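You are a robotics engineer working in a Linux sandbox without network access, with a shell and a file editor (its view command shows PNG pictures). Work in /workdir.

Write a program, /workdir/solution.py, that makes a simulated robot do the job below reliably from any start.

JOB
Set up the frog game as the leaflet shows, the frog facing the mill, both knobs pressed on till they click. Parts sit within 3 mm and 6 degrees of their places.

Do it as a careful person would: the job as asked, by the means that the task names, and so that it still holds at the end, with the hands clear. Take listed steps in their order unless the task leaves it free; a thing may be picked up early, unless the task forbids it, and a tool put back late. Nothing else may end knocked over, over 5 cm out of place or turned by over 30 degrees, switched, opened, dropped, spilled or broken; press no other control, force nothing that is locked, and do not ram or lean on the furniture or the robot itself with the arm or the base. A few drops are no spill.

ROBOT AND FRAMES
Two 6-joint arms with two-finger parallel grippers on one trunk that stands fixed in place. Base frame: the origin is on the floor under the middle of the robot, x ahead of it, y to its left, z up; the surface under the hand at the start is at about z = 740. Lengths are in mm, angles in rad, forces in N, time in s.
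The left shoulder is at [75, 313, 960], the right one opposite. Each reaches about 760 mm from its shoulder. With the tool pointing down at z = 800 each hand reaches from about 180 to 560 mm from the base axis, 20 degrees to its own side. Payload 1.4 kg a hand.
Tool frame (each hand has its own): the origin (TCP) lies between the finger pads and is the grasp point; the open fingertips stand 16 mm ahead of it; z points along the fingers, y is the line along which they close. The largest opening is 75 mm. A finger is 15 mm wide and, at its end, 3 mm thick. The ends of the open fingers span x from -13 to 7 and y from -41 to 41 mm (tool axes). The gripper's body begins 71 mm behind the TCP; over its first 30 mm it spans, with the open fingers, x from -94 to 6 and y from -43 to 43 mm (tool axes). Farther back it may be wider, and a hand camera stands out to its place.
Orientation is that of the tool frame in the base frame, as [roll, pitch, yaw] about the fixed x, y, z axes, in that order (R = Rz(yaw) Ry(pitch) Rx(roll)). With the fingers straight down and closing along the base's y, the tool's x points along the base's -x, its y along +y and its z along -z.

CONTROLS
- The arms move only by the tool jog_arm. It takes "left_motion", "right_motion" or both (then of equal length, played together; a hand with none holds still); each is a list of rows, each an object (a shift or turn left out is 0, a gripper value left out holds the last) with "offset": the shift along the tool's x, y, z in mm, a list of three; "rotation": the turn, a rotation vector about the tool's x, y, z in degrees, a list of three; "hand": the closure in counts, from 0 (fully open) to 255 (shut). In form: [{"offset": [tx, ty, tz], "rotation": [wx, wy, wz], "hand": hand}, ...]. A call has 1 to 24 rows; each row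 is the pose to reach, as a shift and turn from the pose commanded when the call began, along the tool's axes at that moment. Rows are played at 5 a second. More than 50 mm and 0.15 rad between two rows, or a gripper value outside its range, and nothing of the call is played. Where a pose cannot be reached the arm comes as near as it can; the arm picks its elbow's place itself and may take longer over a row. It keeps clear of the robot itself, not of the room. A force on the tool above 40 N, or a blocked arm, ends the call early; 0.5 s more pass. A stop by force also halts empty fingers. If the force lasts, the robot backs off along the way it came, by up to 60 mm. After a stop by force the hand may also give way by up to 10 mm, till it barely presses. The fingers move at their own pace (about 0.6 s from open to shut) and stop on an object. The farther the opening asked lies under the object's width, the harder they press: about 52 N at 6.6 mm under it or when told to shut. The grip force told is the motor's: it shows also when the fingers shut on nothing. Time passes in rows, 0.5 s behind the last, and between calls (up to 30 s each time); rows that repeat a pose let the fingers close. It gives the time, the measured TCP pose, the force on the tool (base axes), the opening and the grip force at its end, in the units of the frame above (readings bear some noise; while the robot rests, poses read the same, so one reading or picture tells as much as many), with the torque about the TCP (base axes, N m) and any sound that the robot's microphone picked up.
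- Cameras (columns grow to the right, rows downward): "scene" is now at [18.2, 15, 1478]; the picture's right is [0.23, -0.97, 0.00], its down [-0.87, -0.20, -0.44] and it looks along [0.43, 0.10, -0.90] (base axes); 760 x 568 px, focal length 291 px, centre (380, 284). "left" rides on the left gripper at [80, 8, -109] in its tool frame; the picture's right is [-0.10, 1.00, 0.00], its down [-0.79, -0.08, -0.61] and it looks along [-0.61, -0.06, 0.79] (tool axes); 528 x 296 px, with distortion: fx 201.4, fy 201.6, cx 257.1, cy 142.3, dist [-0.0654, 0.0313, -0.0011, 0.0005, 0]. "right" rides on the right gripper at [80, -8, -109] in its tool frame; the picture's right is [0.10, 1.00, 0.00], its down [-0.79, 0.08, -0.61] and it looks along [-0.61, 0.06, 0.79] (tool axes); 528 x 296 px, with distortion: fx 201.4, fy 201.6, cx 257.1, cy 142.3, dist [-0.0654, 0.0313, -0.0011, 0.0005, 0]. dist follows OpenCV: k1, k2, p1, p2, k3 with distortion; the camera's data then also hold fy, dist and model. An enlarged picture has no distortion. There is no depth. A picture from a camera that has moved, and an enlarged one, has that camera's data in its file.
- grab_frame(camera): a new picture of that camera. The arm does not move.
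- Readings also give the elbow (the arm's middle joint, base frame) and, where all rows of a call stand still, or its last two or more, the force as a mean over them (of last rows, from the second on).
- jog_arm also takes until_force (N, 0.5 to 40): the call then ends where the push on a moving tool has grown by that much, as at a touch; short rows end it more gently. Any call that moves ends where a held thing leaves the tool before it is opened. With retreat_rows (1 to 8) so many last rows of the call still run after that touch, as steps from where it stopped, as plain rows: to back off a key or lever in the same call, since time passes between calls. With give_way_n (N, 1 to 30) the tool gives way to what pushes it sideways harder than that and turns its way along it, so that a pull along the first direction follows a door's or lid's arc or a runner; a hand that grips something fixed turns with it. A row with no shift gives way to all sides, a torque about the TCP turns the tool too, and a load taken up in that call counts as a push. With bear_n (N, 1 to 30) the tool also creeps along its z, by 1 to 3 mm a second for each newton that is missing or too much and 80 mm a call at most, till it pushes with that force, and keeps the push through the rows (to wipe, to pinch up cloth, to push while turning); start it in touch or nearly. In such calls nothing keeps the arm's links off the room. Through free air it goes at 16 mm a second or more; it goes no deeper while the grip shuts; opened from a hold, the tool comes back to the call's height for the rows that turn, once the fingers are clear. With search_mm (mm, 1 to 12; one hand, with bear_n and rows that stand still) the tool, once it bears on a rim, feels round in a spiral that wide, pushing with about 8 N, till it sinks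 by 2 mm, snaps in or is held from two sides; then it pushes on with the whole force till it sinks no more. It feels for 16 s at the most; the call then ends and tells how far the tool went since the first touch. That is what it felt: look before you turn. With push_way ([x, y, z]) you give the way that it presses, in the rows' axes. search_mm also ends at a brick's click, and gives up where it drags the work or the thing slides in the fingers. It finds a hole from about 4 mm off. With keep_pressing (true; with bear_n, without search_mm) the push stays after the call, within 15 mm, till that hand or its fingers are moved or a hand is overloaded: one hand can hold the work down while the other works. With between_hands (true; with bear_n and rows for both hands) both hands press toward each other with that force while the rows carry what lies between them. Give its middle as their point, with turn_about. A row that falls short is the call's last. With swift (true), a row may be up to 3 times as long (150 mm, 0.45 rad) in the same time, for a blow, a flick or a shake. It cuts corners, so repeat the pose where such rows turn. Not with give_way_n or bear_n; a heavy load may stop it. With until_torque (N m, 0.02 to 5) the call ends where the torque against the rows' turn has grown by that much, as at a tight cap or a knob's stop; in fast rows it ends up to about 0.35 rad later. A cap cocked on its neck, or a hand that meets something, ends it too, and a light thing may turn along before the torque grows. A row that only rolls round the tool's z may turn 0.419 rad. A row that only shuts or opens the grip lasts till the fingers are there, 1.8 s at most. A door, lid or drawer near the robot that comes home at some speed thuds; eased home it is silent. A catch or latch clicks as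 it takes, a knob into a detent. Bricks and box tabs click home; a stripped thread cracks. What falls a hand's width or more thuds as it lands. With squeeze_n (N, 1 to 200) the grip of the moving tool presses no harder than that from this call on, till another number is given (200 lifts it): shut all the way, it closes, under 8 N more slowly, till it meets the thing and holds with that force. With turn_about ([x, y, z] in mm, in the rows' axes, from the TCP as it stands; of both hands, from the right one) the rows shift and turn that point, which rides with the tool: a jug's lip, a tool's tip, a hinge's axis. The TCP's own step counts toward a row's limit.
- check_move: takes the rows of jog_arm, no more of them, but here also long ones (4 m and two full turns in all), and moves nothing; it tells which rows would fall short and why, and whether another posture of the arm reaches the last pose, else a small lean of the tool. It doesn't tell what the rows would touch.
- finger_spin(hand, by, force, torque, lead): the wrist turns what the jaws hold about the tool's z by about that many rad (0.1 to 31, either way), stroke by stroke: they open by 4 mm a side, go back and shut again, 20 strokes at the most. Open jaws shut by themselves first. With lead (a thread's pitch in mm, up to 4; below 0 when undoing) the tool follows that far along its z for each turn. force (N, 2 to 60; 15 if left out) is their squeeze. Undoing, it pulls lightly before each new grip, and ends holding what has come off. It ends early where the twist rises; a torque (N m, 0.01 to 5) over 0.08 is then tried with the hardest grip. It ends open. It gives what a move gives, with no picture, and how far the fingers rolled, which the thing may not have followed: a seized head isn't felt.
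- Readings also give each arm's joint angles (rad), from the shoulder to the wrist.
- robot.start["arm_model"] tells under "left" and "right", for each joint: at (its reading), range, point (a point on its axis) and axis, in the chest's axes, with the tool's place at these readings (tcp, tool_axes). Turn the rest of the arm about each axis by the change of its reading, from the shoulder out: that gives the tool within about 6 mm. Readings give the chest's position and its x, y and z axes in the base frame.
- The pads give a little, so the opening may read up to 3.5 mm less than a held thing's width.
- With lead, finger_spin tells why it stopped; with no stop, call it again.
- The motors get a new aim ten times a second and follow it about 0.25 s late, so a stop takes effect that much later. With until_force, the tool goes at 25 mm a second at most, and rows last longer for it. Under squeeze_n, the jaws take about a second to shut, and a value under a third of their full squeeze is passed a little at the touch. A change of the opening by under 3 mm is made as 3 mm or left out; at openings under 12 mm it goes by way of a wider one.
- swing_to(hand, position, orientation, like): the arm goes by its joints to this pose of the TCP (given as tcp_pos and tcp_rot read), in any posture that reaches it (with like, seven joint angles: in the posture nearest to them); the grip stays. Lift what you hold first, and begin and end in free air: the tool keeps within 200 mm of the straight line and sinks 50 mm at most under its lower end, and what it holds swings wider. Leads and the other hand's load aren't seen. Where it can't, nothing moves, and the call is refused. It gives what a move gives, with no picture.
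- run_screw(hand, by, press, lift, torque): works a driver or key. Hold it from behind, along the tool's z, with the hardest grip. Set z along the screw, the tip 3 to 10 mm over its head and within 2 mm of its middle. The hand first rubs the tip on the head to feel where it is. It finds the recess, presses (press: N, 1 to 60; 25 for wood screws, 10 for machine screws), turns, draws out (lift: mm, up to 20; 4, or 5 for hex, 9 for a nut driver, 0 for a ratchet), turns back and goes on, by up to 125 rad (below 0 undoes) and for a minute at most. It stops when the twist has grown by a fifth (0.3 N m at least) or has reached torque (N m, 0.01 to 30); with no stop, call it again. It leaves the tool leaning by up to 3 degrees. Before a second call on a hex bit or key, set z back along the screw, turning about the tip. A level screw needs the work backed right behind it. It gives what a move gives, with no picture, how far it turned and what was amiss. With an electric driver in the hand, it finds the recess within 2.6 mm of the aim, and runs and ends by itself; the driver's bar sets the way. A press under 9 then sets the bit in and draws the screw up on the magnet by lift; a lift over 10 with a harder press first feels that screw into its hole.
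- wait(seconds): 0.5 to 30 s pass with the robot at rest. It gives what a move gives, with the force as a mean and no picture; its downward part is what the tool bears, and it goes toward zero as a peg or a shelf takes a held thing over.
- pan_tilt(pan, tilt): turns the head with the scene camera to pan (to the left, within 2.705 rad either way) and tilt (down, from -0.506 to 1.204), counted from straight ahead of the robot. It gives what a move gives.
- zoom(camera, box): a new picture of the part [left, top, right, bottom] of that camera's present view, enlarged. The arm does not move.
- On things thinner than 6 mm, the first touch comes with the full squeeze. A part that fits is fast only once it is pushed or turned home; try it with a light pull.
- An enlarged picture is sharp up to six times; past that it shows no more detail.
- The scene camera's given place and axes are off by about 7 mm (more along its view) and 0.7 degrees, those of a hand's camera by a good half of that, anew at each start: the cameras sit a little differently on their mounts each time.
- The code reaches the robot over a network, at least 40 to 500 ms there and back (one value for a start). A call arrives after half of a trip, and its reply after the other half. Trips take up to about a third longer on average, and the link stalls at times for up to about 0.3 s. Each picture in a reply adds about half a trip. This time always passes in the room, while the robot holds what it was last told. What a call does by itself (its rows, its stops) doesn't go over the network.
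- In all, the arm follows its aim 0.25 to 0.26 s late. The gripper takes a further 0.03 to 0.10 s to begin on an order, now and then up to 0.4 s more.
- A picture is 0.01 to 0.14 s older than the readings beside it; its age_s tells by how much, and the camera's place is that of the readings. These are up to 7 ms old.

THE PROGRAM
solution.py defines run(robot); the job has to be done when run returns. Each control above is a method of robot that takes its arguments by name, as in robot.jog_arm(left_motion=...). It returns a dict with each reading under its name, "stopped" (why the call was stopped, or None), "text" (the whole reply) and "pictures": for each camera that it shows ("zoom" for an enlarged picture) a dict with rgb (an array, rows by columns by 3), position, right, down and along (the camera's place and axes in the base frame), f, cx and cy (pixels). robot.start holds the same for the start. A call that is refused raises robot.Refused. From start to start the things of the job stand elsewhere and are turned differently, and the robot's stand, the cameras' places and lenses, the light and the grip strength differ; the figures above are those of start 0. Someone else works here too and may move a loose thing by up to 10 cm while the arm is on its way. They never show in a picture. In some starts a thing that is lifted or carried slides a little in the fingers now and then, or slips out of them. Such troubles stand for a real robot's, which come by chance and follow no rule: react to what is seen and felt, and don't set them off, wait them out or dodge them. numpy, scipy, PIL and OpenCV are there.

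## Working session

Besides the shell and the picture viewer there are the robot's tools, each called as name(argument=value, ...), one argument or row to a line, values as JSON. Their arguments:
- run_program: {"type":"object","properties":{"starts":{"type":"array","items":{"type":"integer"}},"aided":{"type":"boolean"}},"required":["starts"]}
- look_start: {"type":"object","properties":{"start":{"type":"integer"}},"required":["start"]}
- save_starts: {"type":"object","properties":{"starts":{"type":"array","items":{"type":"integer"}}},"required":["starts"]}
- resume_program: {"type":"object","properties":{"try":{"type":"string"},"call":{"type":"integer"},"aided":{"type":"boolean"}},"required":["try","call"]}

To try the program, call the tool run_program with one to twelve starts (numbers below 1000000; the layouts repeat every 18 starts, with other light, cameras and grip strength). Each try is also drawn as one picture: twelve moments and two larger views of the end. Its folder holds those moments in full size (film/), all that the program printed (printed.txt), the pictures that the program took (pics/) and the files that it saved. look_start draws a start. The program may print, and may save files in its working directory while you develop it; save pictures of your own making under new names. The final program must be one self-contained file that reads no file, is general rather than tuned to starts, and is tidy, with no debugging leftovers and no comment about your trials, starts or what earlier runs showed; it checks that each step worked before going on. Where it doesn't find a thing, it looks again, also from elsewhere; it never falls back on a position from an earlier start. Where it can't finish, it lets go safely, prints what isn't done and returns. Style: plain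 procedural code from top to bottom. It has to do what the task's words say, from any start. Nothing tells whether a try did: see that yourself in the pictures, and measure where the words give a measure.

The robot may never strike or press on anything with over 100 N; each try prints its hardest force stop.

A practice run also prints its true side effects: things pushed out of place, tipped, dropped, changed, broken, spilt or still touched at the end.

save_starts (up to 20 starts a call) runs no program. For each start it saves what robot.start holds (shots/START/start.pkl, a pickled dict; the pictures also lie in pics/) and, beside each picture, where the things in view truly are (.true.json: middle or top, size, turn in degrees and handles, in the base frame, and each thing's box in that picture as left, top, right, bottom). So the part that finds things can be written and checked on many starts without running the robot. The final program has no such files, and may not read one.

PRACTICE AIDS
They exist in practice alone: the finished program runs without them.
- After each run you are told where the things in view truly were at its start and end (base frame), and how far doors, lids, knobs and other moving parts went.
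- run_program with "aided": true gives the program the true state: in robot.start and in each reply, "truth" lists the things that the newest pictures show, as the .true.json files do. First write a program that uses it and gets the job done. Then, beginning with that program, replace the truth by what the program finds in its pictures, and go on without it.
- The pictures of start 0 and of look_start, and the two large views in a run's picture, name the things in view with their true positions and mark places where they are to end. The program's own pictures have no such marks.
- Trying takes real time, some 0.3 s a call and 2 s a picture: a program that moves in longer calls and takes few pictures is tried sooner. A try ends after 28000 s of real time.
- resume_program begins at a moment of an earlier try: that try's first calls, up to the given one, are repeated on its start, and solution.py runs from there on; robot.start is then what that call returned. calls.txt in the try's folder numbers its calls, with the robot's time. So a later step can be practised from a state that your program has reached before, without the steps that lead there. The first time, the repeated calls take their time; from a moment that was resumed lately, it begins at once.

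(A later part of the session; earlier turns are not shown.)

```bash
cd /workdir; cat src/g_plan.py
```

```text
# ---------------------------------------------------------------- planning

DICE = np.random.default_rng(0)
UNSEEN = (solid([box((200, 900), (-600, 600), (TABLE, TABLE + 115))], 60), np.eye(4))
# How far a way rises after its start and before its goal, and how far it is drawn in there.
DETOURS = [(0, 0, 0), (50, 0, 0), (0, 50, 0), (50, 50, 0), (110, 0, 0), (0, 110, 0), (110, 110, 0), (60, 60, 90), (180, 180, 0),
           (130, 130, 160), (260, 260, 60)]


def obstacles(but=None):
    bodies = [(part["kind"]["hull"], part["pose"]) for part in known_parts(but)] + furniture() + [ROBOT_PLATE]
    if "board" in WORLD:
        unseen = {part["name"] for part in missing_parts()} - {but and but["name"]}
        bodies += [(KINDS[name]["hull"], WORLD["board"] @ place) for name, place in open_places() if name in unseen]
    if "leaflet" in WORLD:
        bodies.append((WORLD["leaflet"], np.eye(4)))
    return bodies if "board" in WORLD else bodies + [UNSEEN]


def clearance(points, bodies, enough=25.0, floor=TABLE):
    """About how far the points stay from the bodies and the table; more than enough is not told."""
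    low, high = points.min(axis=0), points.max(axis=0)
    least = min(enough, low[2] - floor)
    for shape, frame in bodies:
        middle, half = apply(frame, shape["middle"]), np.abs(frame[:3, :3]) @ shape["half"] + max(least, 0)
        if (middle - half < high).all() and (middle + half > low).all():
            near = points[(np.abs(points - middle) < half).all(axis=1)]
            if len(near):
                least = min(least, -depth_in(shape, apply(inverse(frame), near)).max())
    return least


def raised(hand, joints, rise, inward):
    """The joint readings with the tool this much higher and, if it is far out, drawn in."""
    tool = arm_chain(hand, joints)[1]
    out = (tool[:3, 3] - shoulder(hand)) * (1, 1, 0)
    joints = joints_for(hand, shifted(tool, rise * Z - np.clip(np.linalg.norm(out) - 400, 0, inward) * unit(out)))[0]
    return np.clip(joints, JOINT_LOW + [0.05, 0.05, 0.55, 0.05, 0.05, 0.05], JOINT_HIGH - 0.05)


def route(hand, goal, opening):
    """Joint readings along a free way to the goal, for the arm and what it holds; None if there is no such way."""
    arm, other = ARMS[hand], ARMS[OTHER[hand]]
    points = hand_points(hand, opening)
    if arm["part"]:
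        points = np.vstack([points, apply(arm["hold"], arm["part"]["kind"]["points"])])
    bodies = obstacles(arm["part"]) + arm_bodies(OTHER[hand], other["joints"], other["opening"])
    beside = spine(OTHER[hand], other["joints"])

    def room_at(joints):
        tool = tool_at(hand, joints)
        return tool[:3, 3], min(clearance(apply(tool, points), bodies), elbow_room(spine(hand, joints), beside))

    start, best = arm["joints"], (-0.7, None)
    ends = [room_at(start), room_at(goal)]
    for up, down, inward in DETOURS if ends[1][1] > -1 else []:
        way = [raised(hand, start, up, inward)] * (up > 0) + [raised(hand, goal, down, inward)] * (down > 0) + [goal]
        worst = 0.0
        for a, b in zip([start] + way, way):
            for joints in np.linspace(a, b, 2 + int(np.abs(b - a) @ [30, 25, 20, 12, 10, 7]))[1:]:
                if worst > best[0]:
                    position, room = room_at(joints)
                    wanted = min(25, *(there + 0.15 * np.linalg.norm(position - end) - 2 for end, there in ends))
                    worst = min(worst, (room - wanted) / max(wanted, 1.5))
        best = max(best, (worst, way), key=lambda option: option[0])
        if worst == 0:
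            break
    return best[1]


def travel(hand, tool, opening=None):
    arm = ARMS[hand]
    if opening is not None and abs(opening - arm["opening"]) > 3:
        set_fingers(hand, opening)
    way = route(hand, joints_at(hand, tool), arm["opening"])
    if not way and ARMS[OTHER[hand]]["watching"] and not arm["watching"]:
        park(OTHER[hand])
        way = route(hand, joints_at(hand, tool), arm["opening"])
    if not way:
        raise Setback("the %s arm has no free way" % hand)
    arm.update(sag=np.zeros(6), watching=False)
    play({hand: paced(hand, way, 30 if arm["part"] else 40) + way[-1:] * 2})
    miss = np.linalg.norm(tool_at(hand)[:3, 3] - tool[:3, 3])
    if miss > 9: log("travel miss", hand, tool_at(hand)[:3, 3] - tool[:3, 3], tool[:3, 3])
    if miss > 25:
        hold_still(hand)
        raise Setback("the %s arm fell short" % hand)


def park(hand):
    tool = upright_tool((250, 520 * SIDES[hand], 985), 0.3 * SIDES[hand], 0.1)
    if np.linalg.norm(tool_at(hand)[:3, 3] - tool[:3, 3]) > 40:
        travel(hand, tool)


def insight(view, part, frame, others):
    """How closely a camera would fix the part's pose: the inverse of its twist's covariance."""
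    others = [body for body in others if body[0] is not HAND_CAMERAS.get(view["camera"])]
    points, normals, _ = seen_edges(view, bodies_of(part, frame), 0, others, 120)
    rates = np.einsum("pk,pkj->pj", normals, pixel_rates(view, points, frame[:3, 3]))
    return rates.T @ rates / 4


def view_from(hand, tool):
    return dict(ARMS[hand]["mount"], pose=tool @ ARMS[hand]["mount"]["pose"], camera=hand)


def lookouts(hand, spot):
    """The tool poses within the arm's reach from which its camera looks at a spot past the fingers."""
    tools = []
    for bearing, slope, aside in box(*map(np.radians, (np.arange(0, 360, 20), (15, 28, 42), (-25, 0, 25)))):
        tool = upright_tool(spot, bearing + aside, 1.19 - slope)
        sight = rot_z(bearing) @ rot_y(slope) @ X
        tools += [shifted(tool, -distance * sight - tool[:3, :3] @ LENS) for distance in (240, 320, 420)]
    tools = np.array(tools)
    return tools[(reach(hand, tools)[1] > 15) & (tools[:, 0, 3] > 190)]


def watch(hand, part, scenes, postures=()):
    """Sends the hand to where its camera adds most to what is seen of the part.

    Each scene is a pose of the part, the view that there already is of it, and the other arm's joint readings then.
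    The hand keeps clear of the other arm as it is now, in these scenes, and in the further postures.
    """
    other, things, hull = OTHER[hand], obstacles(part), part["kind"]["hull"]
    postures = [ARMS[other]["joints"], *postures, *(joints for _, _, joints in scenes)]
    beside = np.vstack([spine(other, joints) for joints in postures])
    keep_off = [body for joints in postures for body in arm_bodies(other, joints, WIDEST)]
    keep_off += [(hull, part["pose"])] + [(hull, frame) for frame, _, _ in scenes]
    hiding = [things + arm_bodies(other, joints, ARMS[other]["opening"]) for _, _, joints in scenes]
    known = [np.linalg.inv(spread_of(3, 3) ** 2) + insight(view, part, frame, bodies) for (frame, view, _), bodies in zip(scenes, hiding)]
    scale = np.r_[np.ones(3), 0.5 * hull["radius"] ** 2 * np.array([1, 1, len(part["kind"]["twins"]) < 24])]
    options = []
    for tool in lookouts(hand, apply(scenes[0][0], hull["middle"])):
        joints = reach(hand, tool)[0]
        points, own = apply(tool, hand_points(hand, WIDEST)), arm_bodies(hand, joints, WIDEST)
        links = np.vstack([apply(frame, outer_points(shape)) for shape, frame in own[-2:]])
        room = min(clearance(points, things, 30) + 20, clearance(points, keep_off, 70), clearance(links, keep_off, 40) + 30,
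                   elbow_room(spine(hand, joints), beside) + 5)
        if room > 42:
            doubts = [np.linalg.inv(before + insight(view_from(hand, tool), part, frame, bodies + own))
                      for before, (frame, _, _), bodies in zip(known, scenes, hiding)]
            options.append((np.mean([np.sqrt(np.diag(doubt) @ scale) for doubt in doubts]) - room / 200, tool))
    for cost, tool in sorted(options, key=lambda option: option[0])[:4]:
        if route(hand, joints_at(hand, tool), WIDEST):
            log("watch", hand, len(options), cost, tool[:3, 3] - scenes[0][0][:3, 3], tool[:3, 2] * 10)
            travel(hand, tool, WIDEST)
            ARMS[hand]["watching"] = sight_board(hand) or not ARMS[other]["part"]
            if ARMS[hand]["watching"]:
                return


def inspect(part):
    """Makes out how a part lies with a hand's camera as well as the scene camera."""
    hand = "left" if part["pose"][1, 3] > 0 else "right"
    watch(hand, part, [(part["pose"], WORLD["overview"], ARMS[OTHER[hand]]["joints"])])
    views = watchers_views(corners_of(part), 30) + [scene_view(corners_of(part), 30)]
    frame, share = fit_part(part, part["pose"], views, [spread_of(2, 1.5), spread_of(6, 6)])
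    part["pose"] = None
    if not (note_best(recognise(views, [part], [(share + 0.06, share, frame, part)]), views) and look_closer(part)):
        part.update(pose=None, place=None)
    park(hand)


def search():
    """Looks for missing parts from elsewhere: with the hands' cameras, above all where the scene camera cannot see."""
    things = obstacles()
    spots = np.array([spot + (level_under(spot) + 12) * Z for spot in box(np.arange(170, 800, 25), np.arange(-640, 641, 25), [0])])
    worth = np.where(hidden(spots, WORLD["overview"]["pose"][:3, 3], things), 1.0, 0.04)

    def in_sight(hand, tool):
        view = view_from(hand, tool)
        seen = in_picture(view, spots, 25) & (np.linalg.norm(spots - view["pose"][:3, 3], axis=1) < 480)
        seen[seen] = ~hidden(spots[seen], view["pose"][:3, 3], things + fingers_at(tool, WIDEST) + [(HAND_BODY, tool)])
        return seen

    for hand, side in 2 * list(SIDES.items()):
        for _ in range(2):
            if missing_parts():
                tools = [upright_tool((x, side * y, z), yaw, lean) for x, y, z, yaw, lean
                         in DICE.uniform((240, 0, 900, -2.5, -0.4), (700, 560, 990, 2.5, 0.8), (400, 5))]
                tools = [tool for tool in tools if reach(hand, tool)[1] > 20 and clearance(apply(tool, hand_points(hand, WIDEST)), things, 30) > 29]
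                tool = max(tools, key=lambda tool: worth @ in_sight(hand, tool))
                worth[in_sight(hand, tool)] *= 0.1
                travel(hand, tool, WIDEST)
                sight_board(hand)
                find_parts(hand_view(hand))
        park(hand)


@functools.cache
def holds_of(name):
    """All ways to hold a part of this name: the tool's poses in its frame, the widths, and how much each is disliked."""
    kind = KINDS[name]
    holds = [(pose(point, rotation_onto(Y, line)) @ upright_tool(ORIGIN, flip, lean) @ pose(-PAD - shallow * Z), width, dislike + shallow / 6)
             for point, line, width, dislike in kind["grips"] for flip in (0, np.pi) for shallow in (0, 7)
             for lean in np.radians(np.arange(-178, 180, 6))]
    holds = [hold for hold in holds if any(clearance(apply(hold[0], hand_points("left", min(WIDEST, hold[1] + margin))),
                                                     [(kind["hull"], np.eye(4))], 4, -999) >= 1 for margin in (22, 12))]
    tools, widths, dislikes = map(np.array, zip(*holds))
    return {"tools": tools, "widths": widths, "dislikes": dislikes}


def station(part, holds, poses, rise, slack_needed, skews=(0,), room=2.5):
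    """A choice of poses at which the part may be taken or left, with a cost for each hand, hold and pose from reach alone.

    With skews (degrees) the fingers may also come askew and turn the part as they shut.
    """
    options = [(motion((0, 0, 0, 0, 0, np.radians(skew)), apply(frame, part["kind"]["hull"]["middle"])) @ frame @ twin, frame, abs(skew))
               for frame in poses for skew in skews for twin in part["kind"]["twins"]]
    frames, poses, askew = map(np.array, zip(*options))
    tools = frames[None] @ holds["tools"][:, None]
    lowest = np.array([[7, 0, 16, 1], [-3.5, 0, 16, 1], [105, 0, -119, 1], [90, 0, -104, 1], [-96, 0, -68, 1]])
    able = (tools[..., 2, 2] < -0.1) & (np.abs(tools[..., 2, 1]) < (0.95 if "panel" in part["name"] else 0.6))
    able &= (tools[..., 2, :] @ lowest.T).min(axis=-1) > TABLE + room - 2
    lean = np.arcsin(np.clip(-tools[able][:, 2, 0], -1, 1))
    askew = askew[np.nonzero(able)[1]]
    costs = np.full((2,) + able.shape, np.inf)
    for side, hand in enumerate(SIDES):
        joints, slack = reach(hand, tools[able])
        slack = np.minimum(slack, reach(hand, pose(rise * Z) @ tools[able])[1])
        cost = (np.maximum(45 - slack, 0) / 24) ** 2 + ((lean - 0.2) / 0.6) ** 2 + (joints[:, 4] / 1.2) ** 2 + (joints[:, 5] / 2.5) ** 2
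        costs[side][able] = np.where(slack > slack_needed, cost + askew / 6 + (askew / 14) ** 2, np.inf)
    return {"part": part, "holds": holds, "poses": poses, "frames": frames, "costs": costs, "least": costs.min(axis=2),
            "bodies": obstacles(part), "exits": {}, "room": room}


def way_out(hand, tool, width, own, bodies, needed):
    """The best way for the open hand to and from a hold on one body, with the needed room to the others: (cost, opening, that way's shift)."""
    best = (np.inf, None, None)
    for margin, dislike in ((22, 0.0), (12, 0.8)):
        opening = min(WIDEST, width + margin)
        points = apply(tool, hand_points(hand, opening))
        at_hold = clearance(points, bodies, 12, TABLE - 1.5)
        if at_hold < needed or clearance(points, [own], 4, 0) < 1:
            continue
        for upward, length in ((0.4, 75), (0.0, 75), (1.0, 60), (0.2, 40)):
            way, room = length * unit(upward * Z - (1 - upward) * tool[:3, 2]), at_hold
            if dislike + 15 / length + ((12 - room) / 4) ** 2 >= best[0] or reach(hand, shifted(tool, way))[1] < 4:
                continue
            for share in (0.15, 0.35, 0.6, 1):
                if room >= needed:
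                    room = min(room, clearance(points + share * way, bodies, 12))
                    room *= clearance(points + share * way, [own], 4, 0) >= 1
            if room >= needed:
                best = min(best, (dislike + 15 / length + ((12 - room) / 4) ** 2, opening, way), key=lambda option: option[0])
    return best


def checked(place, side, hold):
    """Whether the cost of the cheapest pose for this hand and hold already counts the room; if not, it does from now on."""
    option = place["costs"][side, hold].argmin()
    if (side, hold, option) in place["exits"]:
        return True
    tool, own = place["frames"][option] @ place["holds"]["tools"][hold], (place["part"]["kind"]["hull"], place["poses"][option])
    found = place["exits"][side, hold, option] = way_out(list(SIDES)[side], tool, place["holds"]["widths"][hold], own, place["bodies"], place["room"])
    place["costs"][side, hold, option] += found[0]
    place["least"][side, hold] = place["costs"][side, hold].min()
    return False


def cheapest(places):
    """The cost, hand and hold that serve all these stations best, as far as is known."""
    totals = sum(place["least"] for place in places) + places[0]["holds"]["dislikes"]
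    side, hold = np.unravel_index(totals.argmin(), totals.shape)
    return totals[side, hold], side, hold


def best_move(places, limit=np.inf):
    """The cheapest hand and hold with room at all these stations, or None if that would cost more than the limit."""
    while True:
        cost, side, hold = cheapest(places)
        if not cost < limit:
            return None
        if all(checked(place, side, hold) for place in places):
            break
    holds, ends = places[0]["holds"], []
    for place in places:
        option = place["costs"][side, hold].argmin()
        _, opening, way = place["exits"][side, hold, option]
        ends.append({"frame": place["frames"][option], "opening": opening, "exit": way})
    return {"cost": cost, "hand": list(SIDES)[side], "hold": holds["tools"][hold], "width": holds["widths"][hold], "ends": ends}


def free_spots(part, avoid=()):
    """A few spots on the table, apart from each other, with the most room for the part and a hand."""
    bodies = obstacles(part) + list(avoid)
    ring = lathe([(part["kind"]["hull"]["half"][:2].max(), z) for z in (5, 25)] + [(1, 15)], sides=10)
    options = []
    for spot in box(np.arange(260, 621, 30), np.arange(-510, 511, 30), [TABLE]):
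        distance = min(np.linalg.norm((spot - shoulder(hand))[:2]) for hand in SIDES)
        room = clearance(ring + spot, bodies, 70, 0)
        if room > 18:
            options.append((room - abs(distance - 380) / 4 - np.linalg.norm(spot - part["pose"][:3, 3]) / 12, spot))
    spots = []
    for _, spot in sorted(options, key=lambda option: -option[0]):
        if len(spots) < 5 and all(np.linalg.norm(spot - other) > 100 for other in spots):
            spots.append(spot)
    return spots


def table_poses(kind, spots, rests):
    return [shifted(stance, spot) for spot in spots for stance in stances_of(kind, rests)]


def rack_poses(part):
    """A panel's poses in the rack's free slots."""
    slots = [WORLD["rack"] @ pose((0, y, SLOT_FLOOR)) for y in SLOTS if "rack" in WORLD]
    return [slot @ pose(rotation=rot_z(angle + (part["name"] == "back panel") * np.pi / 2)) for slot in slots for angle in (0, np.pi)
            if all(np.linalg.norm((other["pose"] - slot)[:3, 3]) > 30 for other in known_parts(part))]


def tipped_rests(kind):
    """The part upright, and tipped only so far that it falls back upright when let go."""
    sizes = np.ptp(kind["hull"]["corners"], axis=0)
    tips = [turn(way * axis * min(0.5, 0.4 * np.arctan(width / sizes[2]))) for axis, width in ((X, sizes[1]), (Y, sizes[0])) for way in (1, -1)]
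    return kind["rests"][:1] + [grounded(kind, pose(rotation=tip)) for tip in tips]


def pick_station(part, holds):
    """The station at which a part is taken; holds like those that have let it down before cost more."""
    round_or_flat = part["name"] == "knob" or "panel" in part["name"]
    poses = [part["pose"]] + [part["pose"] @ HALF_TURN] * bool(part["name"] == "back panel" and part["pose"][2, 2] < 0.98)
    place = station(part, holds, poses, 30, 5, (0,) if round_or_flat else np.arange(-25, 26, 5))
    for hand, hold in part["tried"]:
        alike = np.einsum("hij,tij->ht", holds["tools"][:, :3, :3], (part["kind"]["twins"] @ hold)[:, :3, :3]).max(axis=1) > 2.85
        for key in ("costs", "least"):
            place[key][list(SIDES).index(hand), alike] += 1.5
    return place


def by_way_of(start, poses, end, limit=np.inf):
    """The first of the cheapest two moves from one station to another with a stop at one of these poses; None if none is under the limit."""
    stops, best = [station(start["part"], start["holds"], [frame], 30, 15) for frame in poses], None
    for stop in sorted(stops, key=lambda stop: cheapest([start, stop])[0] + cheapest([stop, end])[0]):
        onward = cheapest([stop, end])[0]
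        first = onward < limit and best_move([start, stop], limit - onward)
        second = first and best_move([stop, end], limit - first["cost"])
        if second:
            best, limit = first, first["cost"] + second["cost"]
    return best


def unlike_moves(place, hand, most=14):
    """The cheapest few moves of one hand that have room at a station and are unlike each other."""
    place = dict(place, costs=place["costs"].copy(), least=place["least"].copy(), exits=dict(place["exits"]))
    place["least"][list(SIDES).index(OTHER[hand])] = np.inf
    moves = []
    while len(moves) < most and (move := best_move([place])):
        apart = place["holds"]["tools"][:, None] - place["part"]["kind"]["twins"] @ move["hold"]
        place["least"][:, np.linalg.norm(apart[..., :3, :] / (1, 1, 1, 18), axis=(2, 3)).min(axis=1) < 0.5] = np.inf
        moves.append(move)
    return moves


@functools.cache
def tools_in_air(hand):
    """Tool poses of all turns, well within the hand's reach, in the free air between both arms."""
    tools = np.tile(np.eye(4), (20000, 1, 1))
    tools[:, :3, :3], tools[:, :3, 3] = Rotation.random(len(tools), 1).as_matrix(), DICE.uniform((330, -100, 960), (520, 100, 1090), (len(tools), 3))
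    return tools[joints_for(hand, tools)[1] > 35]


def plan_meeting(part, giving, takings):
    """How the other hand can take the part out of one hold in mid-air, by one of these moves; None if it cannot."""
    giver, taker, twins = giving["hand"], OTHER[giving["hand"]], part["kind"]["twins"]
    frames, fingers = tools_in_air(giver) @ inverse(giving["hold"]), fingers_at(giving["hold"], giving["width"])
    takings = [dict(taking, hold=twin @ taking["hold"]) for taking in takings if taking["hand"] == taker for twin in twins[::1 + len(twins) // 9]]
    for taking in sorted(takings, key=lambda taking: taking["cost"] + 4 * taking["hold"][:3, 2] @ giving["hold"][:3, 2]):
        if clearance(apply(taking["hold"], hand_points(taker, taking["width"])), fingers, 5, -999) < 4:
            continue
        joints, slacks = zip(*(reach(move["hand"], frames @ move["hold"]) for move in (giving, taking)))
        costs = np.where(np.min(slacks, axis=0) > 30, np.sum(np.square(joints)[..., 3:] / (2, 1, 5), axis=(0, 2)), np.inf)
        for k in [k for k in np.argsort(costs)[:8] if costs[k] < np.inf]:
            if elbow_room(spine(giver, joints[0][k]), spine(taker, joints[1][k])) < 8:
                continue
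            ways = [way_out(move["hand"], frames[k] @ move["hold"], move["width"], (part["kind"]["hull"], frames[k]),
                            obstacles(part) + arm_bodies(other["hand"], joints_at(other["hand"], frames[k] @ other["hold"]), other["width"]), 3)
                    for move, other in ((giving, taking), (taking, giving))]
            ends = [{"frame": frames[k], "opening": opening, "exit": way} for _, opening, way in ways]
            if ways[0][0] + ways[1][0] < np.inf:
                return dict(taking, cost=taking["cost"] + costs[k] + ways[0][0] + ways[1][0], ends=ends[1:] + taking["ends"], release=ends[0])
    return None


def by_both_hands(start, end):
    """The cheapest pick at one station from which the other hand can take over the part for another station; None if there is none."""
    takings, best = [move for hand in SIDES for move in unlike_moves(end, hand)], (np.inf, None)
    for giving in sorted((move for hand in SIDES for move in unlike_moves(start, hand)), key=lambda move: move["cost"]):
        taking = giving["cost"] + 3 < best[0] and plan_meeting(start["part"], giving, takings)
        if taking and giving["cost"] + taking["cost"] < best[0]:
            best = (giving["cost"] + taking["cost"], dict(giving, takings=takings))
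    return best[1]


def plan_move(part, target, rise):
    """The part's next move: to its target, or, where no good hold serves both ends, to a free spot, or from hand to hand."""
    kind, holds = part["kind"], holds_of(part["name"])
    start, end = pick_station(part, holds), station(part, holds, [target], rise, 14)
    direct, step = best_move([start, end]), None
    limit = direct["cost"] - 4 if direct else np.inf
    if "panel" in part["name"]:
        poses = rack_poses(part) if part["pose"][2, 2] < 0.98 else []
    else:
        poses = table_poses(kind, free_spots(part), kind["rests"][:1]) if limit > 2 else []
    step = by_way_of(start, poses, end, limit)
    if not step and not direct and "panel" not in part["name"]:
        step = best_move([start, station(part, holds, table_poses(kind, free_spots(part)[:2], tipped_rests(kind)), 30, 15)])
    if not step and not direct:
        direct = by_both_hands(start, end)
        step = not direct and poses and by_both_hands(start, station(part, holds, poses, 30, 15))
    if not step and not direct and part["put off"]:
        step = plan_aside(part)
    return dict(step, final=False) if step else direct and dict(direct, final=True)


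def plan_aside(part, avoid=()):
    """A move of the part, lying as it does, to a free spot on the table, clear of the bodies to avoid."""
    holds, poses = holds_of(part["name"]), table_poses(part["kind"], free_spots(part, avoid), [grounded(part["kind"], part["pose"])])
    plan = poses and best_move([pick_station(part, holds), station(part, holds, poses, 30, 15)])
    return plan and dict(plan, final=False)


def touches_on(part, hand, bodies):
    """Tool poses, the most upright first, in which the shut fingers' tips rest on the part's top with room for the hand."""
    skin = part["kind"]["shapes"][0]["skin"]
    tops = apply(part["pose"], skin[:, :3])[skin[:, 3:] @ part["pose"][2, :3] > 0.7]
    tops = tops[tops[:, 2] > tops[:, 2].max() - 4]
    bearing = np.arctan2(*(tops[0] - shoulder(hand))[1::-1])
    # A finger that slips off the far side still hooks the part, so the touch lies toward that side.
    tops = [tops[np.linalg.norm(tops - top, axis=1) < 14].mean(axis=0) + rot_z(bearing) @ (6 * X) for top in tops[::1 + len(tops) // 12]]
    middle, fingers, options = np.mean(tops, axis=0), hand_points(hand, 0), []
    for aside, lean, roll in box(np.linspace(-1, 1, 9), np.linspace(0.2, 1.3, 12), np.linspace(-1.6, 1.6, 5)):
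        tool = upright_tool(ORIGIN, bearing + aside, lean) @ pose(rotation=rot_z(roll))
        tips = apply(tool, box((-3.5, 7), (-2.6, 2.6), [16]))
        tools = np.array([shifted(tool, top - tips[tips[:, 2] < tips[:, 2].min() + 0.5].mean(axis=0)) for top in tops])
        able = np.minimum(reach(hand, tools)[1], reach(hand, pose(40 * Z) @ tools)[1]) > 4
        options += [(4 * lean + abs(roll) + 2 * abs(aside) + np.linalg.norm(tool[:3, 3] - middle) / 15, tool) for tool in tools[able]]
    tools = (tool for _, tool in sorted(options, key=lambda option: option[0]))
    return list(itertools.islice((tool for tool in tools if clearance(apply(tool, fingers), bodies, 6) > 4), 60))


def plan_draw(part):
    """How the shut fingers can press on a part and draw it to where it can be taken, or at least nearer; None if they cannot."""
    points, middle = apply(part["pose"], part["kind"]["points"]), apply(part["pose"], part["kind"]["hull"]["middle"])
    hand, bodies, ways, plans = "left" if middle[1] > 0 else "right", obstacles(part), [], []
    out, fingers, touches = (middle - shoulder(hand)) * (1, 1, 0), hand_points(hand, 0), touches_on(part, hand, bodies)
    for angle, length, _ in box(np.radians(np.arange(0, 360, 15)), (40, 70, 110, 150), [0]):
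        way = length * rot_z(angle) @ unit(out)
        rooms = [clearance(points + share * way, bodies, 50, 0) for share in np.linspace(0, 1, 7)]
        if min(rooms[1:]) > min(8, rooms[0]) and 230 < (middle + way)[0] and abs((middle + way)[1]) < 580:
            ways.append((abs(np.linalg.norm(out + way) - 380) / 3 - rooms[-1] + length / 12 + DICE.uniform(0, 8), way))
    for _, way in sorted(ways, key=lambda option: option[0]):
        for touch in touches:
            tools = np.array([shifted(touch, shift) for shift in (way, way + 40 * Z, way / 3, 2 * way / 3, 40 * Z)])
            if reach(hand, tools)[1].min() > 4 and all(clearance(apply(tool, fingers), bodies, 6) > 3 for tool in tools):
                plans.append({"hand": hand, "hold": inverse(part["pose"]) @ shifted(touch, 4 * Z), "way": way,
                              "ends": [{"frame": part["pose"], "opening": 0, "exit": 36 * Z}]})
                if best_move([station(part, holds_of(part["name"]), [shifted(part["pose"], way)], 30, 20)]):
                    return plans[-1]
                break
    return plans[0] if plans else None


def landing(hand, poses, rise, twins=True):
    """The best way to leave the held part at one of these poses, as it now sits in the hand; None if there is none."""
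    arm = ARMS[hand]
    holds = {"tools": inverse(arm["hold"])[None], "widths": [arm["width"]], "dislikes": np.zeros(1)}
    place = station(arm["part"], holds, poses, rise, 4, room=0.2)
    place["costs"][list(SIDES).index(OTHER[hand])] = np.inf
    if not twins:
        place["costs"][..., 1:] = np.inf
    place["least"] = place["costs"].min(axis=2)
    best = best_move([place])
    return best and best["ends"][0]
```

```bash
cd /workdir; cat src/f_see.py
```

```text
# ---------------------------------------------------------------- seeing

AREA = box((180, 830), (-670, 670), (TABLE, TABLE + 60))
SHARPEST_ZOOM = 6.0
MANNERS = ("upright", "lying", "leaning")
PARTS = []


def bodies_of(part, frame=None):
    return [(shape, part["pose"] if frame is None else frame) for shape in part["kind"]["shapes"]]


def corners_of(part):
    return apply(part["pose"], part["kind"]["hull"]["corners"])


def known_parts(but=None):
    return [part for part in PARTS if part is not but and part["pose"] is not None]


def furniture():
    return [(shape, WORLD[name]) for name, shape in (("board", BOARD), ("rack", RACK)) if name in WORLD]


def arm_bodies(hand, joints, opening):
    tool = tool_at(hand, joints)
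    return fingers_at(tool, opening) + [(HAND_BODY, tool), (HAND_CAMERAS[hand], tool)] + links_at(hand, joints + ARMS[hand]["errors"][:6])


def is_landmark(part):
    return part["place"] is not None and part["name"] in ("mill", "tall post", "short post")


def landmarks():
    """The board and those parts on it whose edges help to tell where a camera is."""
    return [(BOARD, WORLD["board"])] + [body for part in PARTS if is_landmark(part) for body in bodies_of(part)]


def in_the_way(view, but=None):
    """All known bodies that may hide a part from this view; without a part, those that may hide the landmarks."""
    bodies = [body for part in known_parts(but) if but is not None or not is_landmark(part) for body in bodies_of(part)]
    bodies += furniture()[1 if but is None else 0:] + [ROBOT_PLATE]
    bodies += [body for hand, arm in ARMS.items() for body in arm_bodies(hand, arm["joints"], arm["opening"])]
    return [body for body in bodies if body[0] is not HAND_CAMERAS.get(view["camera"])]


def enlarged(camera, whole, points, margin):
    """An enlarged view of the points and a margin (mm) around them, or of all that the camera sees; whole is its plain view."""
    size = whole["size"]
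    middle, half = size / 2, size / 2
    if points is not None:
        pixels, depths = project(whole, points)
        middle = (pixels.max(axis=0) + pixels.min(axis=0)) / 2
        needed = np.ptp(pixels, axis=0) / 2 + margin * whole["f"] / max(depths.mean(), 50)
        half = size * np.clip((needed / size).max(), 0.5 / SHARPEST_ZOOM, 0.5)
        middle = np.clip(middle, half, size - half)
    reply = WORLD["robot"].zoom(camera=camera, box=[int(round(edge)) for edge in np.r_[middle - half, middle + half]])
    return dict(view_of(reply["pictures"]["zoom"], WORLD["gains"][camera]), camera=camera)


def scene_view(points, margin=20):
    view = enlarged("scene", WORLD["overview"], AREA if points is None else points, margin)
    view["pose"] = WORLD["scene error"] @ view["pose"]
    return view


def camera_at(hand, joints, errors, torques):
    """The tool's pose as its camera would have it, if that sat on its mount as told."""
    return erring_tool(hand, joints, errors, torques) @ motion(errors[16:], LENS)


def hand_camera(hand):
    arm = ARMS[hand]
    return camera_at(hand, arm["joints"], arm["errors"], gravity_torques(hand, arm["joints"])) @ arm["mount"]["pose"]


def hand_view(hand, points=None, margin=18):
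    arm = ARMS[hand]
    view = enlarged(hand, dict(arm["mount"], pose=hand_camera(hand)), points, margin)
    note_joints(hand, view["pose"] @ inverse(arm["mount"]["pose"]))
    view["pose"] = hand_camera(hand)
    return view


def watchers_views(points, margin=18):
    return [hand_view(hand, points, margin) for hand, arm in ARMS.items() if arm["watching"]]


def grey_gains(view):
    """The gains that make the table look grey in this view."""
    spots = box(np.linspace(200, 720, 27), np.linspace(-640, 640, 65), [TABLE])
    colours = sample(view["rgb"], project(view, spots[in_picture(view, spots)])[0])
    if len(colours) < 50:
        return np.ones(3)
    grey = np.median(colours, axis=0)
    return grey.mean() / grey


def set_errors(hand, errors):
    ARMS[hand].update({"errors": errors, "from foot": inverse(motion(errors[10:16], shoulder(hand)))})


def sight_board(hand):
    """Learns the arm's errors from its camera's view of the board; returns whether the board was made out."""
    if unit((hand_camera(hand) - WORLD["board"])[:3, 3])[2] < 0.2:
        return False
    arm, view = ARMS[hand], hand_view(hand)
    joints, errors = arm["joints"], arm["errors"]
    torques = gravity_torques(hand, joints)
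    expected = camera_at(hand, joints, errors, torques)
    rates = np.column_stack([twist_between(expected, camera_at(hand, joints, errors + step, torques)) * 100
                             for step in np.diag(ERROR_SIZE / 100)])
    unexplained = spread_of(0.5, 0.12) ** 2
    doubt = rates @ (arm["doubt"] / np.outer(ERROR_SIZE, ERROR_SIZE)) @ rates.T + unexplained
    spread = np.linalg.cholesky(doubt) * (1.3 if len(arm["sightings"]) < 2 else 2.5)
    twist, scatter, share, _ = fit(view, landmarks(), in_the_way(view), spread, expected[:3, 3])
    shift = motion(twist, expected[:3, 3])
    keep_picture("sight", view, [(s, shift @ f) for s, f in landmarks()], in_the_way(view))
    log("sight", hand, share, twist_between(expected, inverse(shift) @ expected) * [1, 1, 1, 57, 57, 57], np.sqrt(np.diag(scatter)[:3]))
    if share < 0.5:
        return False
    arm["sightings"].append((joints, torques, inverse(shift) @ expected, scatter, rates))
    # The newest sighting counts most, so that the errors are right where the arm now is.
    weights = [np.linalg.inv(seen[3] + unexplained * (0.1 if seen is arm["sightings"][-1] else 1)) for seen in arm["sightings"]]
    knowledge = np.eye(len(errors)) + sum(seen[4].T @ weight @ seen[4] for seen, weight in zip(arm["sightings"], weights))
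    for _ in range(3):
        pull = sum(seen[4].T @ weight @ twist_between(camera_at(hand, seen[0], errors, seen[1]), seen[2])
                   for seen, weight in zip(arm["sightings"], weights))
        errors = errors + ERROR_SIZE * np.linalg.solve(knowledge, pull - (errors - ERROR_MEAN) / ERROR_SIZE)
    arm["doubt"] = np.linalg.inv(knowledge) * np.outer(ERROR_SIZE, ERROR_SIZE)
    set_errors(hand, errors)
    return True


def evidence(view, colour):
    """Per pixel, how much it speaks for a yet unknown thing of this colour."""
    value = likeness(view, colour) - 0.4
    bodies = in_the_way(view, {})
    value = np.where(silhouette(view, bodies) > 0, np.maximum(value, -0.04), value)
    alike = silhouette(view, [body for body in bodies if body[0]["colour"] == colour or (colour == "brown" and body[0] is RACK)])
    if colour == "brown":
        top = {"pieces": [BOARD["corners"][BOARD["corners"][:, 2] == 0]]}
        alike |= silhouette(view, [(BOARD, WORLD["board"])]) - silhouette(view, [(top, WORLD["board"])]) == 1
        alike |= silhouette(view, [(BOARD["holes"], WORLD["board"])])
    if "leaflet" in WORLD:
        alike |= silhouette(view, [({"pieces": [WORLD["leaflet"]["corners"] * (1, 1, 0)]}, pose(TABLE * Z))])
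    return np.where(cv2.dilate(alike, np.ones((3, 3), np.uint8)) > 0, -0.04, value).astype(np.float32)


def level_under(point):
    if "board" in WORLD and (np.abs(apply(inverse(WORLD["board"]), point)[:2]) < BOARD_HALF).all():
        return WORLD["board"][2, 3]
    return TABLE


def guesses(view, values, shapes, poses, most=7):
    """Where the shapes, in one of these poses on a level, best cover the evidence for their colours: (score, pose), the best first."""
    pixels = np.dstack(np.meshgrid(*map(np.arange, view["size"])))
    spots, ground = on_level(view, pixels, AREA[:, 2].mean()), on_level(view, pixels, TABLE)
    near = ((spots > AREA.min(axis=0) - 20) & (spots < AREA.max(axis=0) + 20)).all(axis=2) & (np.abs(ground[..., 1]) < 700)
    values = np.where(near[..., None], np.dstack(values), np.minimum(np.dstack(values), 0))
    _, _, blobs, middles = cv2.connectedComponentsWithStats(cv2.dilate((values[..., 0] > 0.1).astype(np.uint8), np.ones((3, 3), np.uint8)))
    # Of two like things in line, the nearer is wholly seen, so evidence just before a guess counts against it.
    values, middle, found = np.dstack([values, -np.maximum(values[..., 0], 0)]), shapes[0]["middle"], []
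    for index in [k for k in np.argsort(-blobs[:, 4]) if k and blobs[k, 4] > 40][:most]:
        for stance in poses:
            height = apply(stance, middle)[2]
            spot = on_level(view, middles[index], level_under(on_level(view, middles[index], TABLE + height)) + height)
            frame = shifted(stance, spot - apply(stance, middle))
            step = np.round(project(view, spot + 10 * unit((view["pose"][:3, 3] - spot) * (1, 1, 0)))[0] - middles[index]).astype(int)
            layers, corner = painted(view, shapes, frame, np.abs(step).max() + 1)
            layers = np.dstack([layers, np.roll(layers[..., 0], step[::-1], (0, 1)) * (1 - layers.sum(axis=2))])
            size = np.array(layers.shape[1::-1])
            window = np.maximum(blobs[index, 2:4], size) + size // 2 + 4
            start = blobs[index, :2] + (blobs[index, 2:4] - window) // 2
            columns, rows = (np.clip(np.arange(a, a + n), 0, last - 1) for a, n, last in zip(start, window, view["size"]))
            _, score, _, best = cv2.minMaxLoc(cv2.matchTemplate(values[rows][:, columns], layers, cv2.TM_CCORR))
            frame = shifted(frame, on_level(view, middles[index] + start + best - corner, spot[2]) - spot)
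            if (np.abs(apply(frame, middle)) < AREA.max(axis=0) - (20, 10, -100)).all():
                found.append((score, frame))
    return sorted(found, key=lambda guess: -guess[0])


def guesses_for(view, parts, manner, most=7, dismissed=False):
    """Guesses at where in the view one of these parts may be in this manner: (score, pose, part), the best first."""
    found = []
    for part in parts:
        shapes = [shape for shape in part["kind"]["shapes"] if np.median(shape["half"]) > 5]
        values = [np.where(dismissed, np.float32(-0.04), evidence(view, shape["colour"])) for shape in shapes]
        found += [guess + (part,) for guess in guesses(view, values, shapes, stances(part["name"], manner), most) if guess[0] > 8]
    return sorted(found, key=lambda guess: -guess[0])


def cover(view, part, frame):
    """The share of the part's visible skin that shows its colour, and the share that is visible."""
    shape, eye = part["kind"]["shapes"][0], view["pose"][:3, 3]
    points, normals = apply(frame, shape["skin"][:, :3]), shape["skin"][:, 3:] @ frame[:3, :3].T
    points = points[(np.sum(normals * unit(eye - points), axis=1) > 0.35) & ~hidden(points, eye, bodies_of(part, frame))]
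    seen = points[in_picture(view, points) & ~hidden(points, eye, in_the_way(view, part), shrink=-1.5)]
    if len(seen) < 5:
        return 0.0, 0.0
    like = cv2.dilate(likeness(view, shape["colour"]), np.ones((3, 3), np.uint8))
    return float(np.mean(sample(like, project(view, seen)[0]) > 0.3)), len(seen) / len(points)


def fit_in_turn(part, frame, views, spread, pivot):
    """Lets each view in turn add what it shows of the part's pose; a view says little about distance and tilt."""
    doubt, shares, counts = spread @ spread.T, [], []
    vague = 0.005 + 0.5 / part["kind"]["hull"]["radius"]
    for view in views:
        ray, aside = pivot - view["pose"][:3, 3], 0.5 * (len(views) > 1)
        error = spread_of((aside, aside, vague * np.linalg.norm(ray)), (50 * vague, 50 * vague, 0.4 * aside), rotation_onto(Z, ray))
        both = doubt + error @ error.T
        twist, scatter, share, count = fit(view, bodies_of(part, frame), in_the_way(view, part), np.linalg.cholesky(both), pivot)
        coloured, visible = cover(view, part, motion(twist, pivot) @ frame)
        shares.append(share * (min(1.0, coloured / 0.6) if visible else 0.7))
        counts.append(min(count, 150) + 1e-6)
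        gain = doubt @ np.linalg.inv(both) * (shares[-1] > 0.3)
        twist, doubt = gain @ twist, doubt - gain @ (both - scatter) @ gain.T
        frame, pivot = motion(twist, pivot) @ frame, pivot + twist[:3]
    DEV["shares"] = {view["camera"][0]: (round(s, 2), int(c)) for view, s, c in zip(views, shares, counts)}
    return frame, np.average(shares, weights=counts)


def fit_part(part, frame, views, spreads, pivot=None):
    """The part's pose in the views and how well it fits there, from 0 to 1; it may be off this frame by ever wider spreads."""
    given = pivot
    pivot = apply(frame, part["kind"]["hull"]["middle"]) if pivot is None else pivot
    best = (frame, -1.0)
    for wider, spread in enumerate(spreads):
        for order in (1, -1)[:len(views)]:
            if best[1] < 0.85 - 0.08 * wider:
                seen, share = fit_in_turn(part, frame, views[::order], spread, pivot)
                if share - 0.04 * wider > best[1]: kept = (wider, DEV["shares"])
                best = max(best, (seen, share - 0.04 * wider), key=lambda result: result[1])
    record(part, frame, views, spreads, given, best, kept)
    return best


def missing_parts():
    return [part for part in PARTS if part["pose"] is None]


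def loose_parts(name):
    return [part for part in known_parts() if part["name"] == name and part["place"] is None]


def open_places():
    return [(name, place) for name, kind in KINDS.items() for place in kind["places"] if not any(part["place"] is place for part in PARTS)]


def find_parts(view):
    """Looks in a wide view for the parts whose places are unknown, upright ones first, and checks each find in an enlarged view."""
    for manner, manners in (("upright", MANNERS[:1]), ("lying", MANNERS)):
        for colour in ("green", "red", "blue", "yellow", "brown"):
            dismissed = np.zeros(view["size"][::-1], bool)
            for _ in range(10):
                lost = list({part["name"]: part for part in missing_parts() if part["kind"]["colour"] == colour}.values())
                found = guesses_for(view, lost, manner, 7, dismissed)
                if not found:
                    break
                _, frame, part = found[0]
                corners = apply(frame, part["kind"]["hull"]["corners"])
                close = scene_view(corners, 30) if view["camera"] == "scene" else hand_view(view["camera"], corners, 30)
                if note_best(recognise([close], lost, fits_of([close], found, manner), manners), [close]):
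                    dismissed[:] = False
                else:
                    dismissed |= silhouette(view, bodies_of(part, frame)) > 0
            if "rack" not in WORLD and colour == "green":
                place_rack()


def propped(part, frame, eye):
    """A pose shifted along the line of sight to where the part, coming from the eye, would end if it sank no deeper into anything."""
    points, ray = apply(frame, part["kind"]["points"]), unit(apply(frame, part["kind"]["hull"]["middle"]) - eye)
    bodies = [body for other in known_parts(part) for body in bodies_of(other)] + furniture()
    lowest = (TABLE - points[:, 2].min()) / min(ray[2], -0.1)
    shifts = (shift for shift in np.arange(lowest, lowest - 130, -3) if clearance(points + shift * ray, bodies, 0, 0) > -2.5)
    return shifted(frame, next(shifts, 0) * ray)


def fits_of(views, found, manner):
    """Fits the best few unlike guesses near the first view's middle to the views; each result is (merit, share, pose, part)."""
    eye, sight = views[0]["pose"][:3, 3], unit(on_level(views[0], views[0]["size"] / 2, TABLE) - views[0]["pose"][:3, 3])
    rise, tilt, most, liking = {"upright": (0.5, 0.4, 3, 0.1), "lying": (0.7, 3, 6, 0.06), "leaning": (3, 9, 10, 0)}[manner]
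    tried, fits = [], []
    for score, frame, part in found:
        kind = part["kind"]
        near = np.linalg.norm(np.cross(apply(frame, kind["hull"]["middle"]) - eye, sight)) < 35 + kind["hull"]["radius"] / 2
        new = all(other is not part or np.linalg.norm(turn_vector(inverse(before) @ frame @ twin)) > 0.35
                  for other, before in tried for twin in kind["twins"])
        if near and new and score > 0.45 * found[0][0] and sum(other is part for other, _ in tried) < most:
            tried.append((part, frame))
            spreads = [spread_of((shift, shift, rise), (tilt, tilt, 9)) for shift in (3.5, 9)]
            if manner == "leaning":
                frame, spreads = propped(part, frame, eye), [spread_of((4, 4, 10), tilt, pose(rotation=rotation_onto(Z, sight)))]
            frame, share = fit_part(part, frame, views, spreads)
            share += 0.14 * (part["name"] == "wheel")  # its thin plates show few of their edges
            # A short post also fits a tall one whose foot is hidden, but not the other way round.
            fits.append((share + liking + 0.06 * (part["name"] == "tall post"), share, frame, part))
    return fits


def recognise(views, parts, fits, manners=MANNERS):
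    """Adds fits of these parts to what is in the middle of the first view, in ever less likely manners, till one fits well."""
    for manner in manners:
        if all(share < 0.82 for _, share, _, _ in fits):
            fits = fits + fits_of(views, guesses_for(shrunk(views[0], 170), parts, manner, 2), manner)
    return fits


def note_best(fits, views):
    """Notes the pose that fits and explains the first view best, if it is good enough; returns whether it is."""
    if not fits:
        return False
    colour = fits[0][3]["kind"]["colour"]
    values = np.maximum([evidence(views[0], colour), likeness(views[0], colour) - 0.4], 0)
    new, whole = np.array([np.sum(values * silhouette(views[0], bodies_of(part, frame)), axis=(1, 2)) for _, _, frame, part in fits]).T
    merits = [fit[0] for fit in fits] + 0.4 * new / (new.max() + 1)
    _, share, frame, part = fits[merits.argmax()]
    log("newness", (new / (whole + 1))[merits.argmax()])
    share *= (new > 0.25 * whole)[merits.argmax()]
    log("confirm", views[0]["camera"], len(views), part["name"], share, frame[:3, 3], "up", frame[2, :3] * 10, "rivals", [(fits[k][3]["name"][:5], fits[k][2][2, :3] * 10, fits[k][1], merits[k] - merits.max()) for k in np.argsort(-merits)[1:3]], truth_of(part, frame))
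    if share > 0.55:
        if part["name"] == "back panel" and apply(inverse(frame), views[0]["pose"][:3, 3])[0] > 0:
            frame = frame @ HALF_TURN
        part.update(pose=frame, unsure=len(views) < 2 and (frame[2, 2] < 0.999 or share < 0.74))
    return share > 0.55


def place_rack():
    panels = [part["pose"] for part in known_parts() if "panel" in part["name"]]
    if len(panels) == 3:
        middle = np.mean([frame[:3, 3] for frame in panels], axis=0)
        WORLD["rack"] = pose((middle[0], middle[1], TABLE), rot_z(heading(panels[-1])))


def find_board(view):
    """Fits the board, free in all directions, to enlarged views; returns its pose as the scene camera has it, or None."""
    turned = [pose(BOARD_HEIGHT * Z, rot_z(angle)) for angle in np.radians(np.arange(-30, 31, 6))]
    for _, frame in guesses(view, [likeness(view, "pale") - 0.4], [BOARD], turned)[:25:4]:
        close = scene_view(apply(frame, BOARD["corners"]), 30)
        for spread in (spread_of((8, 8, 7), (0.7, 0.7, 3)), spread_of((2, 2, 6), 0.6)):
            twist, _, share, _ = fit(close, [(BOARD, frame)], in_the_way(close), spread, frame[:3, 3])
            frame = motion(twist, frame[:3, 3]) @ frame
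        log("board", frame[:3, 3], np.degrees(turn_vector(frame)), share)
        if share > 0.6:
            return frame
    return None


def find_leaflet():
    """Notes the room that the leaflet may take up: all above the large white patch behind the board."""
    view = WORLD["overview"]
    spots = box(WORLD["board"][0, 3] + np.arange(155, 355, 4), np.arange(-520, 520, 4), [TABLE]).reshape(50, -1, 3)
    level = sample(view["rgb"], project(view, spots)[0]).min(axis=2)
    white = (level > 1.17 * np.median(level)).astype(np.uint8)
    _, labels, blobs, _ = cv2.connectedComponentsWithStats(cv2.morphologyEx(white, cv2.MORPH_CLOSE, np.ones((3, 3), np.uint8)))
    if len(blobs) > 1 and blobs[1:, 4].max() > 500:
        outline = spots[labels == 1 + blobs[1:, 4].argmax()][:, :2]
        WORLD["leaflet"] = solid([prism(outline[ConvexHull(outline).vertices], 2, (TABLE, TABLE + 330))], 60)
        log("leaflet", WORLD["leaflet"]["corners"].min(0), WORLD["leaflet"]["corners"].max(0))


def move_board(frame):
    for part in PARTS:
        if part["place"] is not None:
            part["pose"] = frame @ inverse(WORLD["board"]) @ part["pose"]
    WORLD["board"] = frame


def follow_board(spread=1.5):
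    """Notes where the board now lies."""
    frame = WORLD["board"]
    view = scene_view(apply(frame, BOARD["corners"]), 20 + 2 * spread)
    twist, _, share, _ = fit(view, [(BOARD, frame)], in_the_way(view) + landmarks()[1:],
                             spread_of((spread, spread, 0.02), (0.005, 0.005, spread / 3)), frame[:3, 3])
    log("follow board", frame[:3, 3] + twist[:3], np.degrees(heading(frame) + twist[5]), share)
    if share > 0.6:
        move_board(pose(frame[:3, 3] + twist[:3] * (1, 1, 0), rot_z(heading(frame) + twist[5])))
    elif spread < 50:
        follow_board(3.5 * spread)
    else:
        raise Setback("the board was lost from sight")


def look_over():
    """Brings all poses up to date; a part that is not where it was is looked for anew."""
    follow_board()
    view = scene_view(None)
    for part in known_parts():
        coloured, visible = cover(view, part, part["pose"])
        if visible > 0.3 and coloured < (0.7 if part["place"] is None else 0.4) and not look_closer(part):
            log("lost", part["name"], coloured, visible)
            part.update(pose=None, place=None)
    for part in missing_parts():
        for name, place in open_places():
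            if name == part["name"] and part["pose"] is None and cover(view, part, WORLD["board"] @ place)[0] > 0.5:
                part.update(pose=WORLD["board"] @ place, unsure=True)
                look_closer(part)
                part.update(pose=None if part["unsure"] else part["pose"], unsure=part["place"] is None)
    find_parts(view)


def sits_at(part, frame, place):
    misses = [twist_between(WORLD["board"] @ place @ twin, frame) for twin in part["kind"]["twins"]]
    return any(np.linalg.norm(miss[:3] * (1, 1, 0.7)) < 3 and (np.linalg.norm(miss[3:]) < 0.09 or part["name"] == "wheel") for miss in misses)


def mistaken(part, views, share):
    """Whether a loose post fits the views clearly better as one of the other length; if so, it is noted as that."""
    was, name = {key: part[key] for key in ("name", "kind")}, {"tall post": "short post", "short post": "tall post"}.get(part["name"])
    rivals = [other for other in PARTS if other["name"] == name and other["place"] is None]
    if not rivals or share > 0.87:
        return False
    part.update(name=name, kind=KINDS[name])
    lengthwise = 1 if part["pose"][2, 2] > 0.7 else 25
    frame, other_share = fit_part(part, part["pose"], views, [spread_of((3, 3, lengthwise), (1, 1, 4), part["pose"])])
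    if other_share < max(share + 0.06, 0.6):
        part.update(was)
        return False
    log("MISTAKEN", was["name"], share, other_share)
    part.update(pose=frame, place=None, chosen=False, unsure=True, tried=[])
    for rival in rivals:
        rival["pose"] = None
    rivals[0].update(was, chosen=False, tried=[])
    return True


def right_end_up(frame, views):
    """A lying short post's pose, turned so that its top is the end where the grooves' mouths are wider."""
    face = max(KINDS["short post"]["twins"], key=lambda twin: (frame @ twin)[2, 0])
    points = apply(frame @ face, box([12], (4.2, -4.2, 8, -8), (0.7, 5, SHORT - 5, SHORT - 0.7)))
    wider = 0.0
    for view in views:
        shade = np.log(sample(view["rgb"], project(view, points)[0]).sum(axis=1) + 0.05).reshape(2, 2, 4).mean(axis=1)
        wider += (shade[1] - shade[0]) @ (-1, 1, -1, 1)
        log("mouths", view["camera"], (shade[1] - shade[0]) * 100)
    return frame if wider > 0 else frame @ pose(SHORT * Z, rot_x(np.pi))


def look_closer(part):
    """Measures a resting part's pose in enlarged views, and notes whether it sits in a place; returns whether it is still there."""
    views = watchers_views(corners_of(part)) + [scene_view(corners_of(part), 25)]
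    sizes = ((2.5, 0.4, 0.4), (8, 0.4, 0.4)) if len(views) == 1 else ((2, 1.5, 1.5), (5, 6, 7))
    spin = 20 if part["name"] == "wheel" and part["place"] is not None else 0
    frame, share = fit_part(part, part["pose"], views, [spread_of((shift, shift, rise), (tilt, tilt + spin, max(3, tilt)))
                                                        for shift, rise, tilt in sizes])
    if mistaken(part, views, share):
        raise Setback("a post was taken for one of the other length")
    if share < 0.45:
        return part["clicked"] or cover(views[-1], part, part["pose"])[1] < 0.4
    if part["name"] == "short post" and abs(frame[2, 2]) < 0.5 and len(views) > 1:
        frame = right_end_up(frame, views)
    free = [place for place in part["kind"]["places"] if not any(other["place"] is place for other in PARTS if other is not part)]
    place = next((place for place in free if sits_at(part, frame, place)), None)
    if part["name"] == "knob":
        place = part["place"]
    part.update(pose=frame if place is None else WORLD["board"] @ place, place=place, unsure=False)
    return True
```

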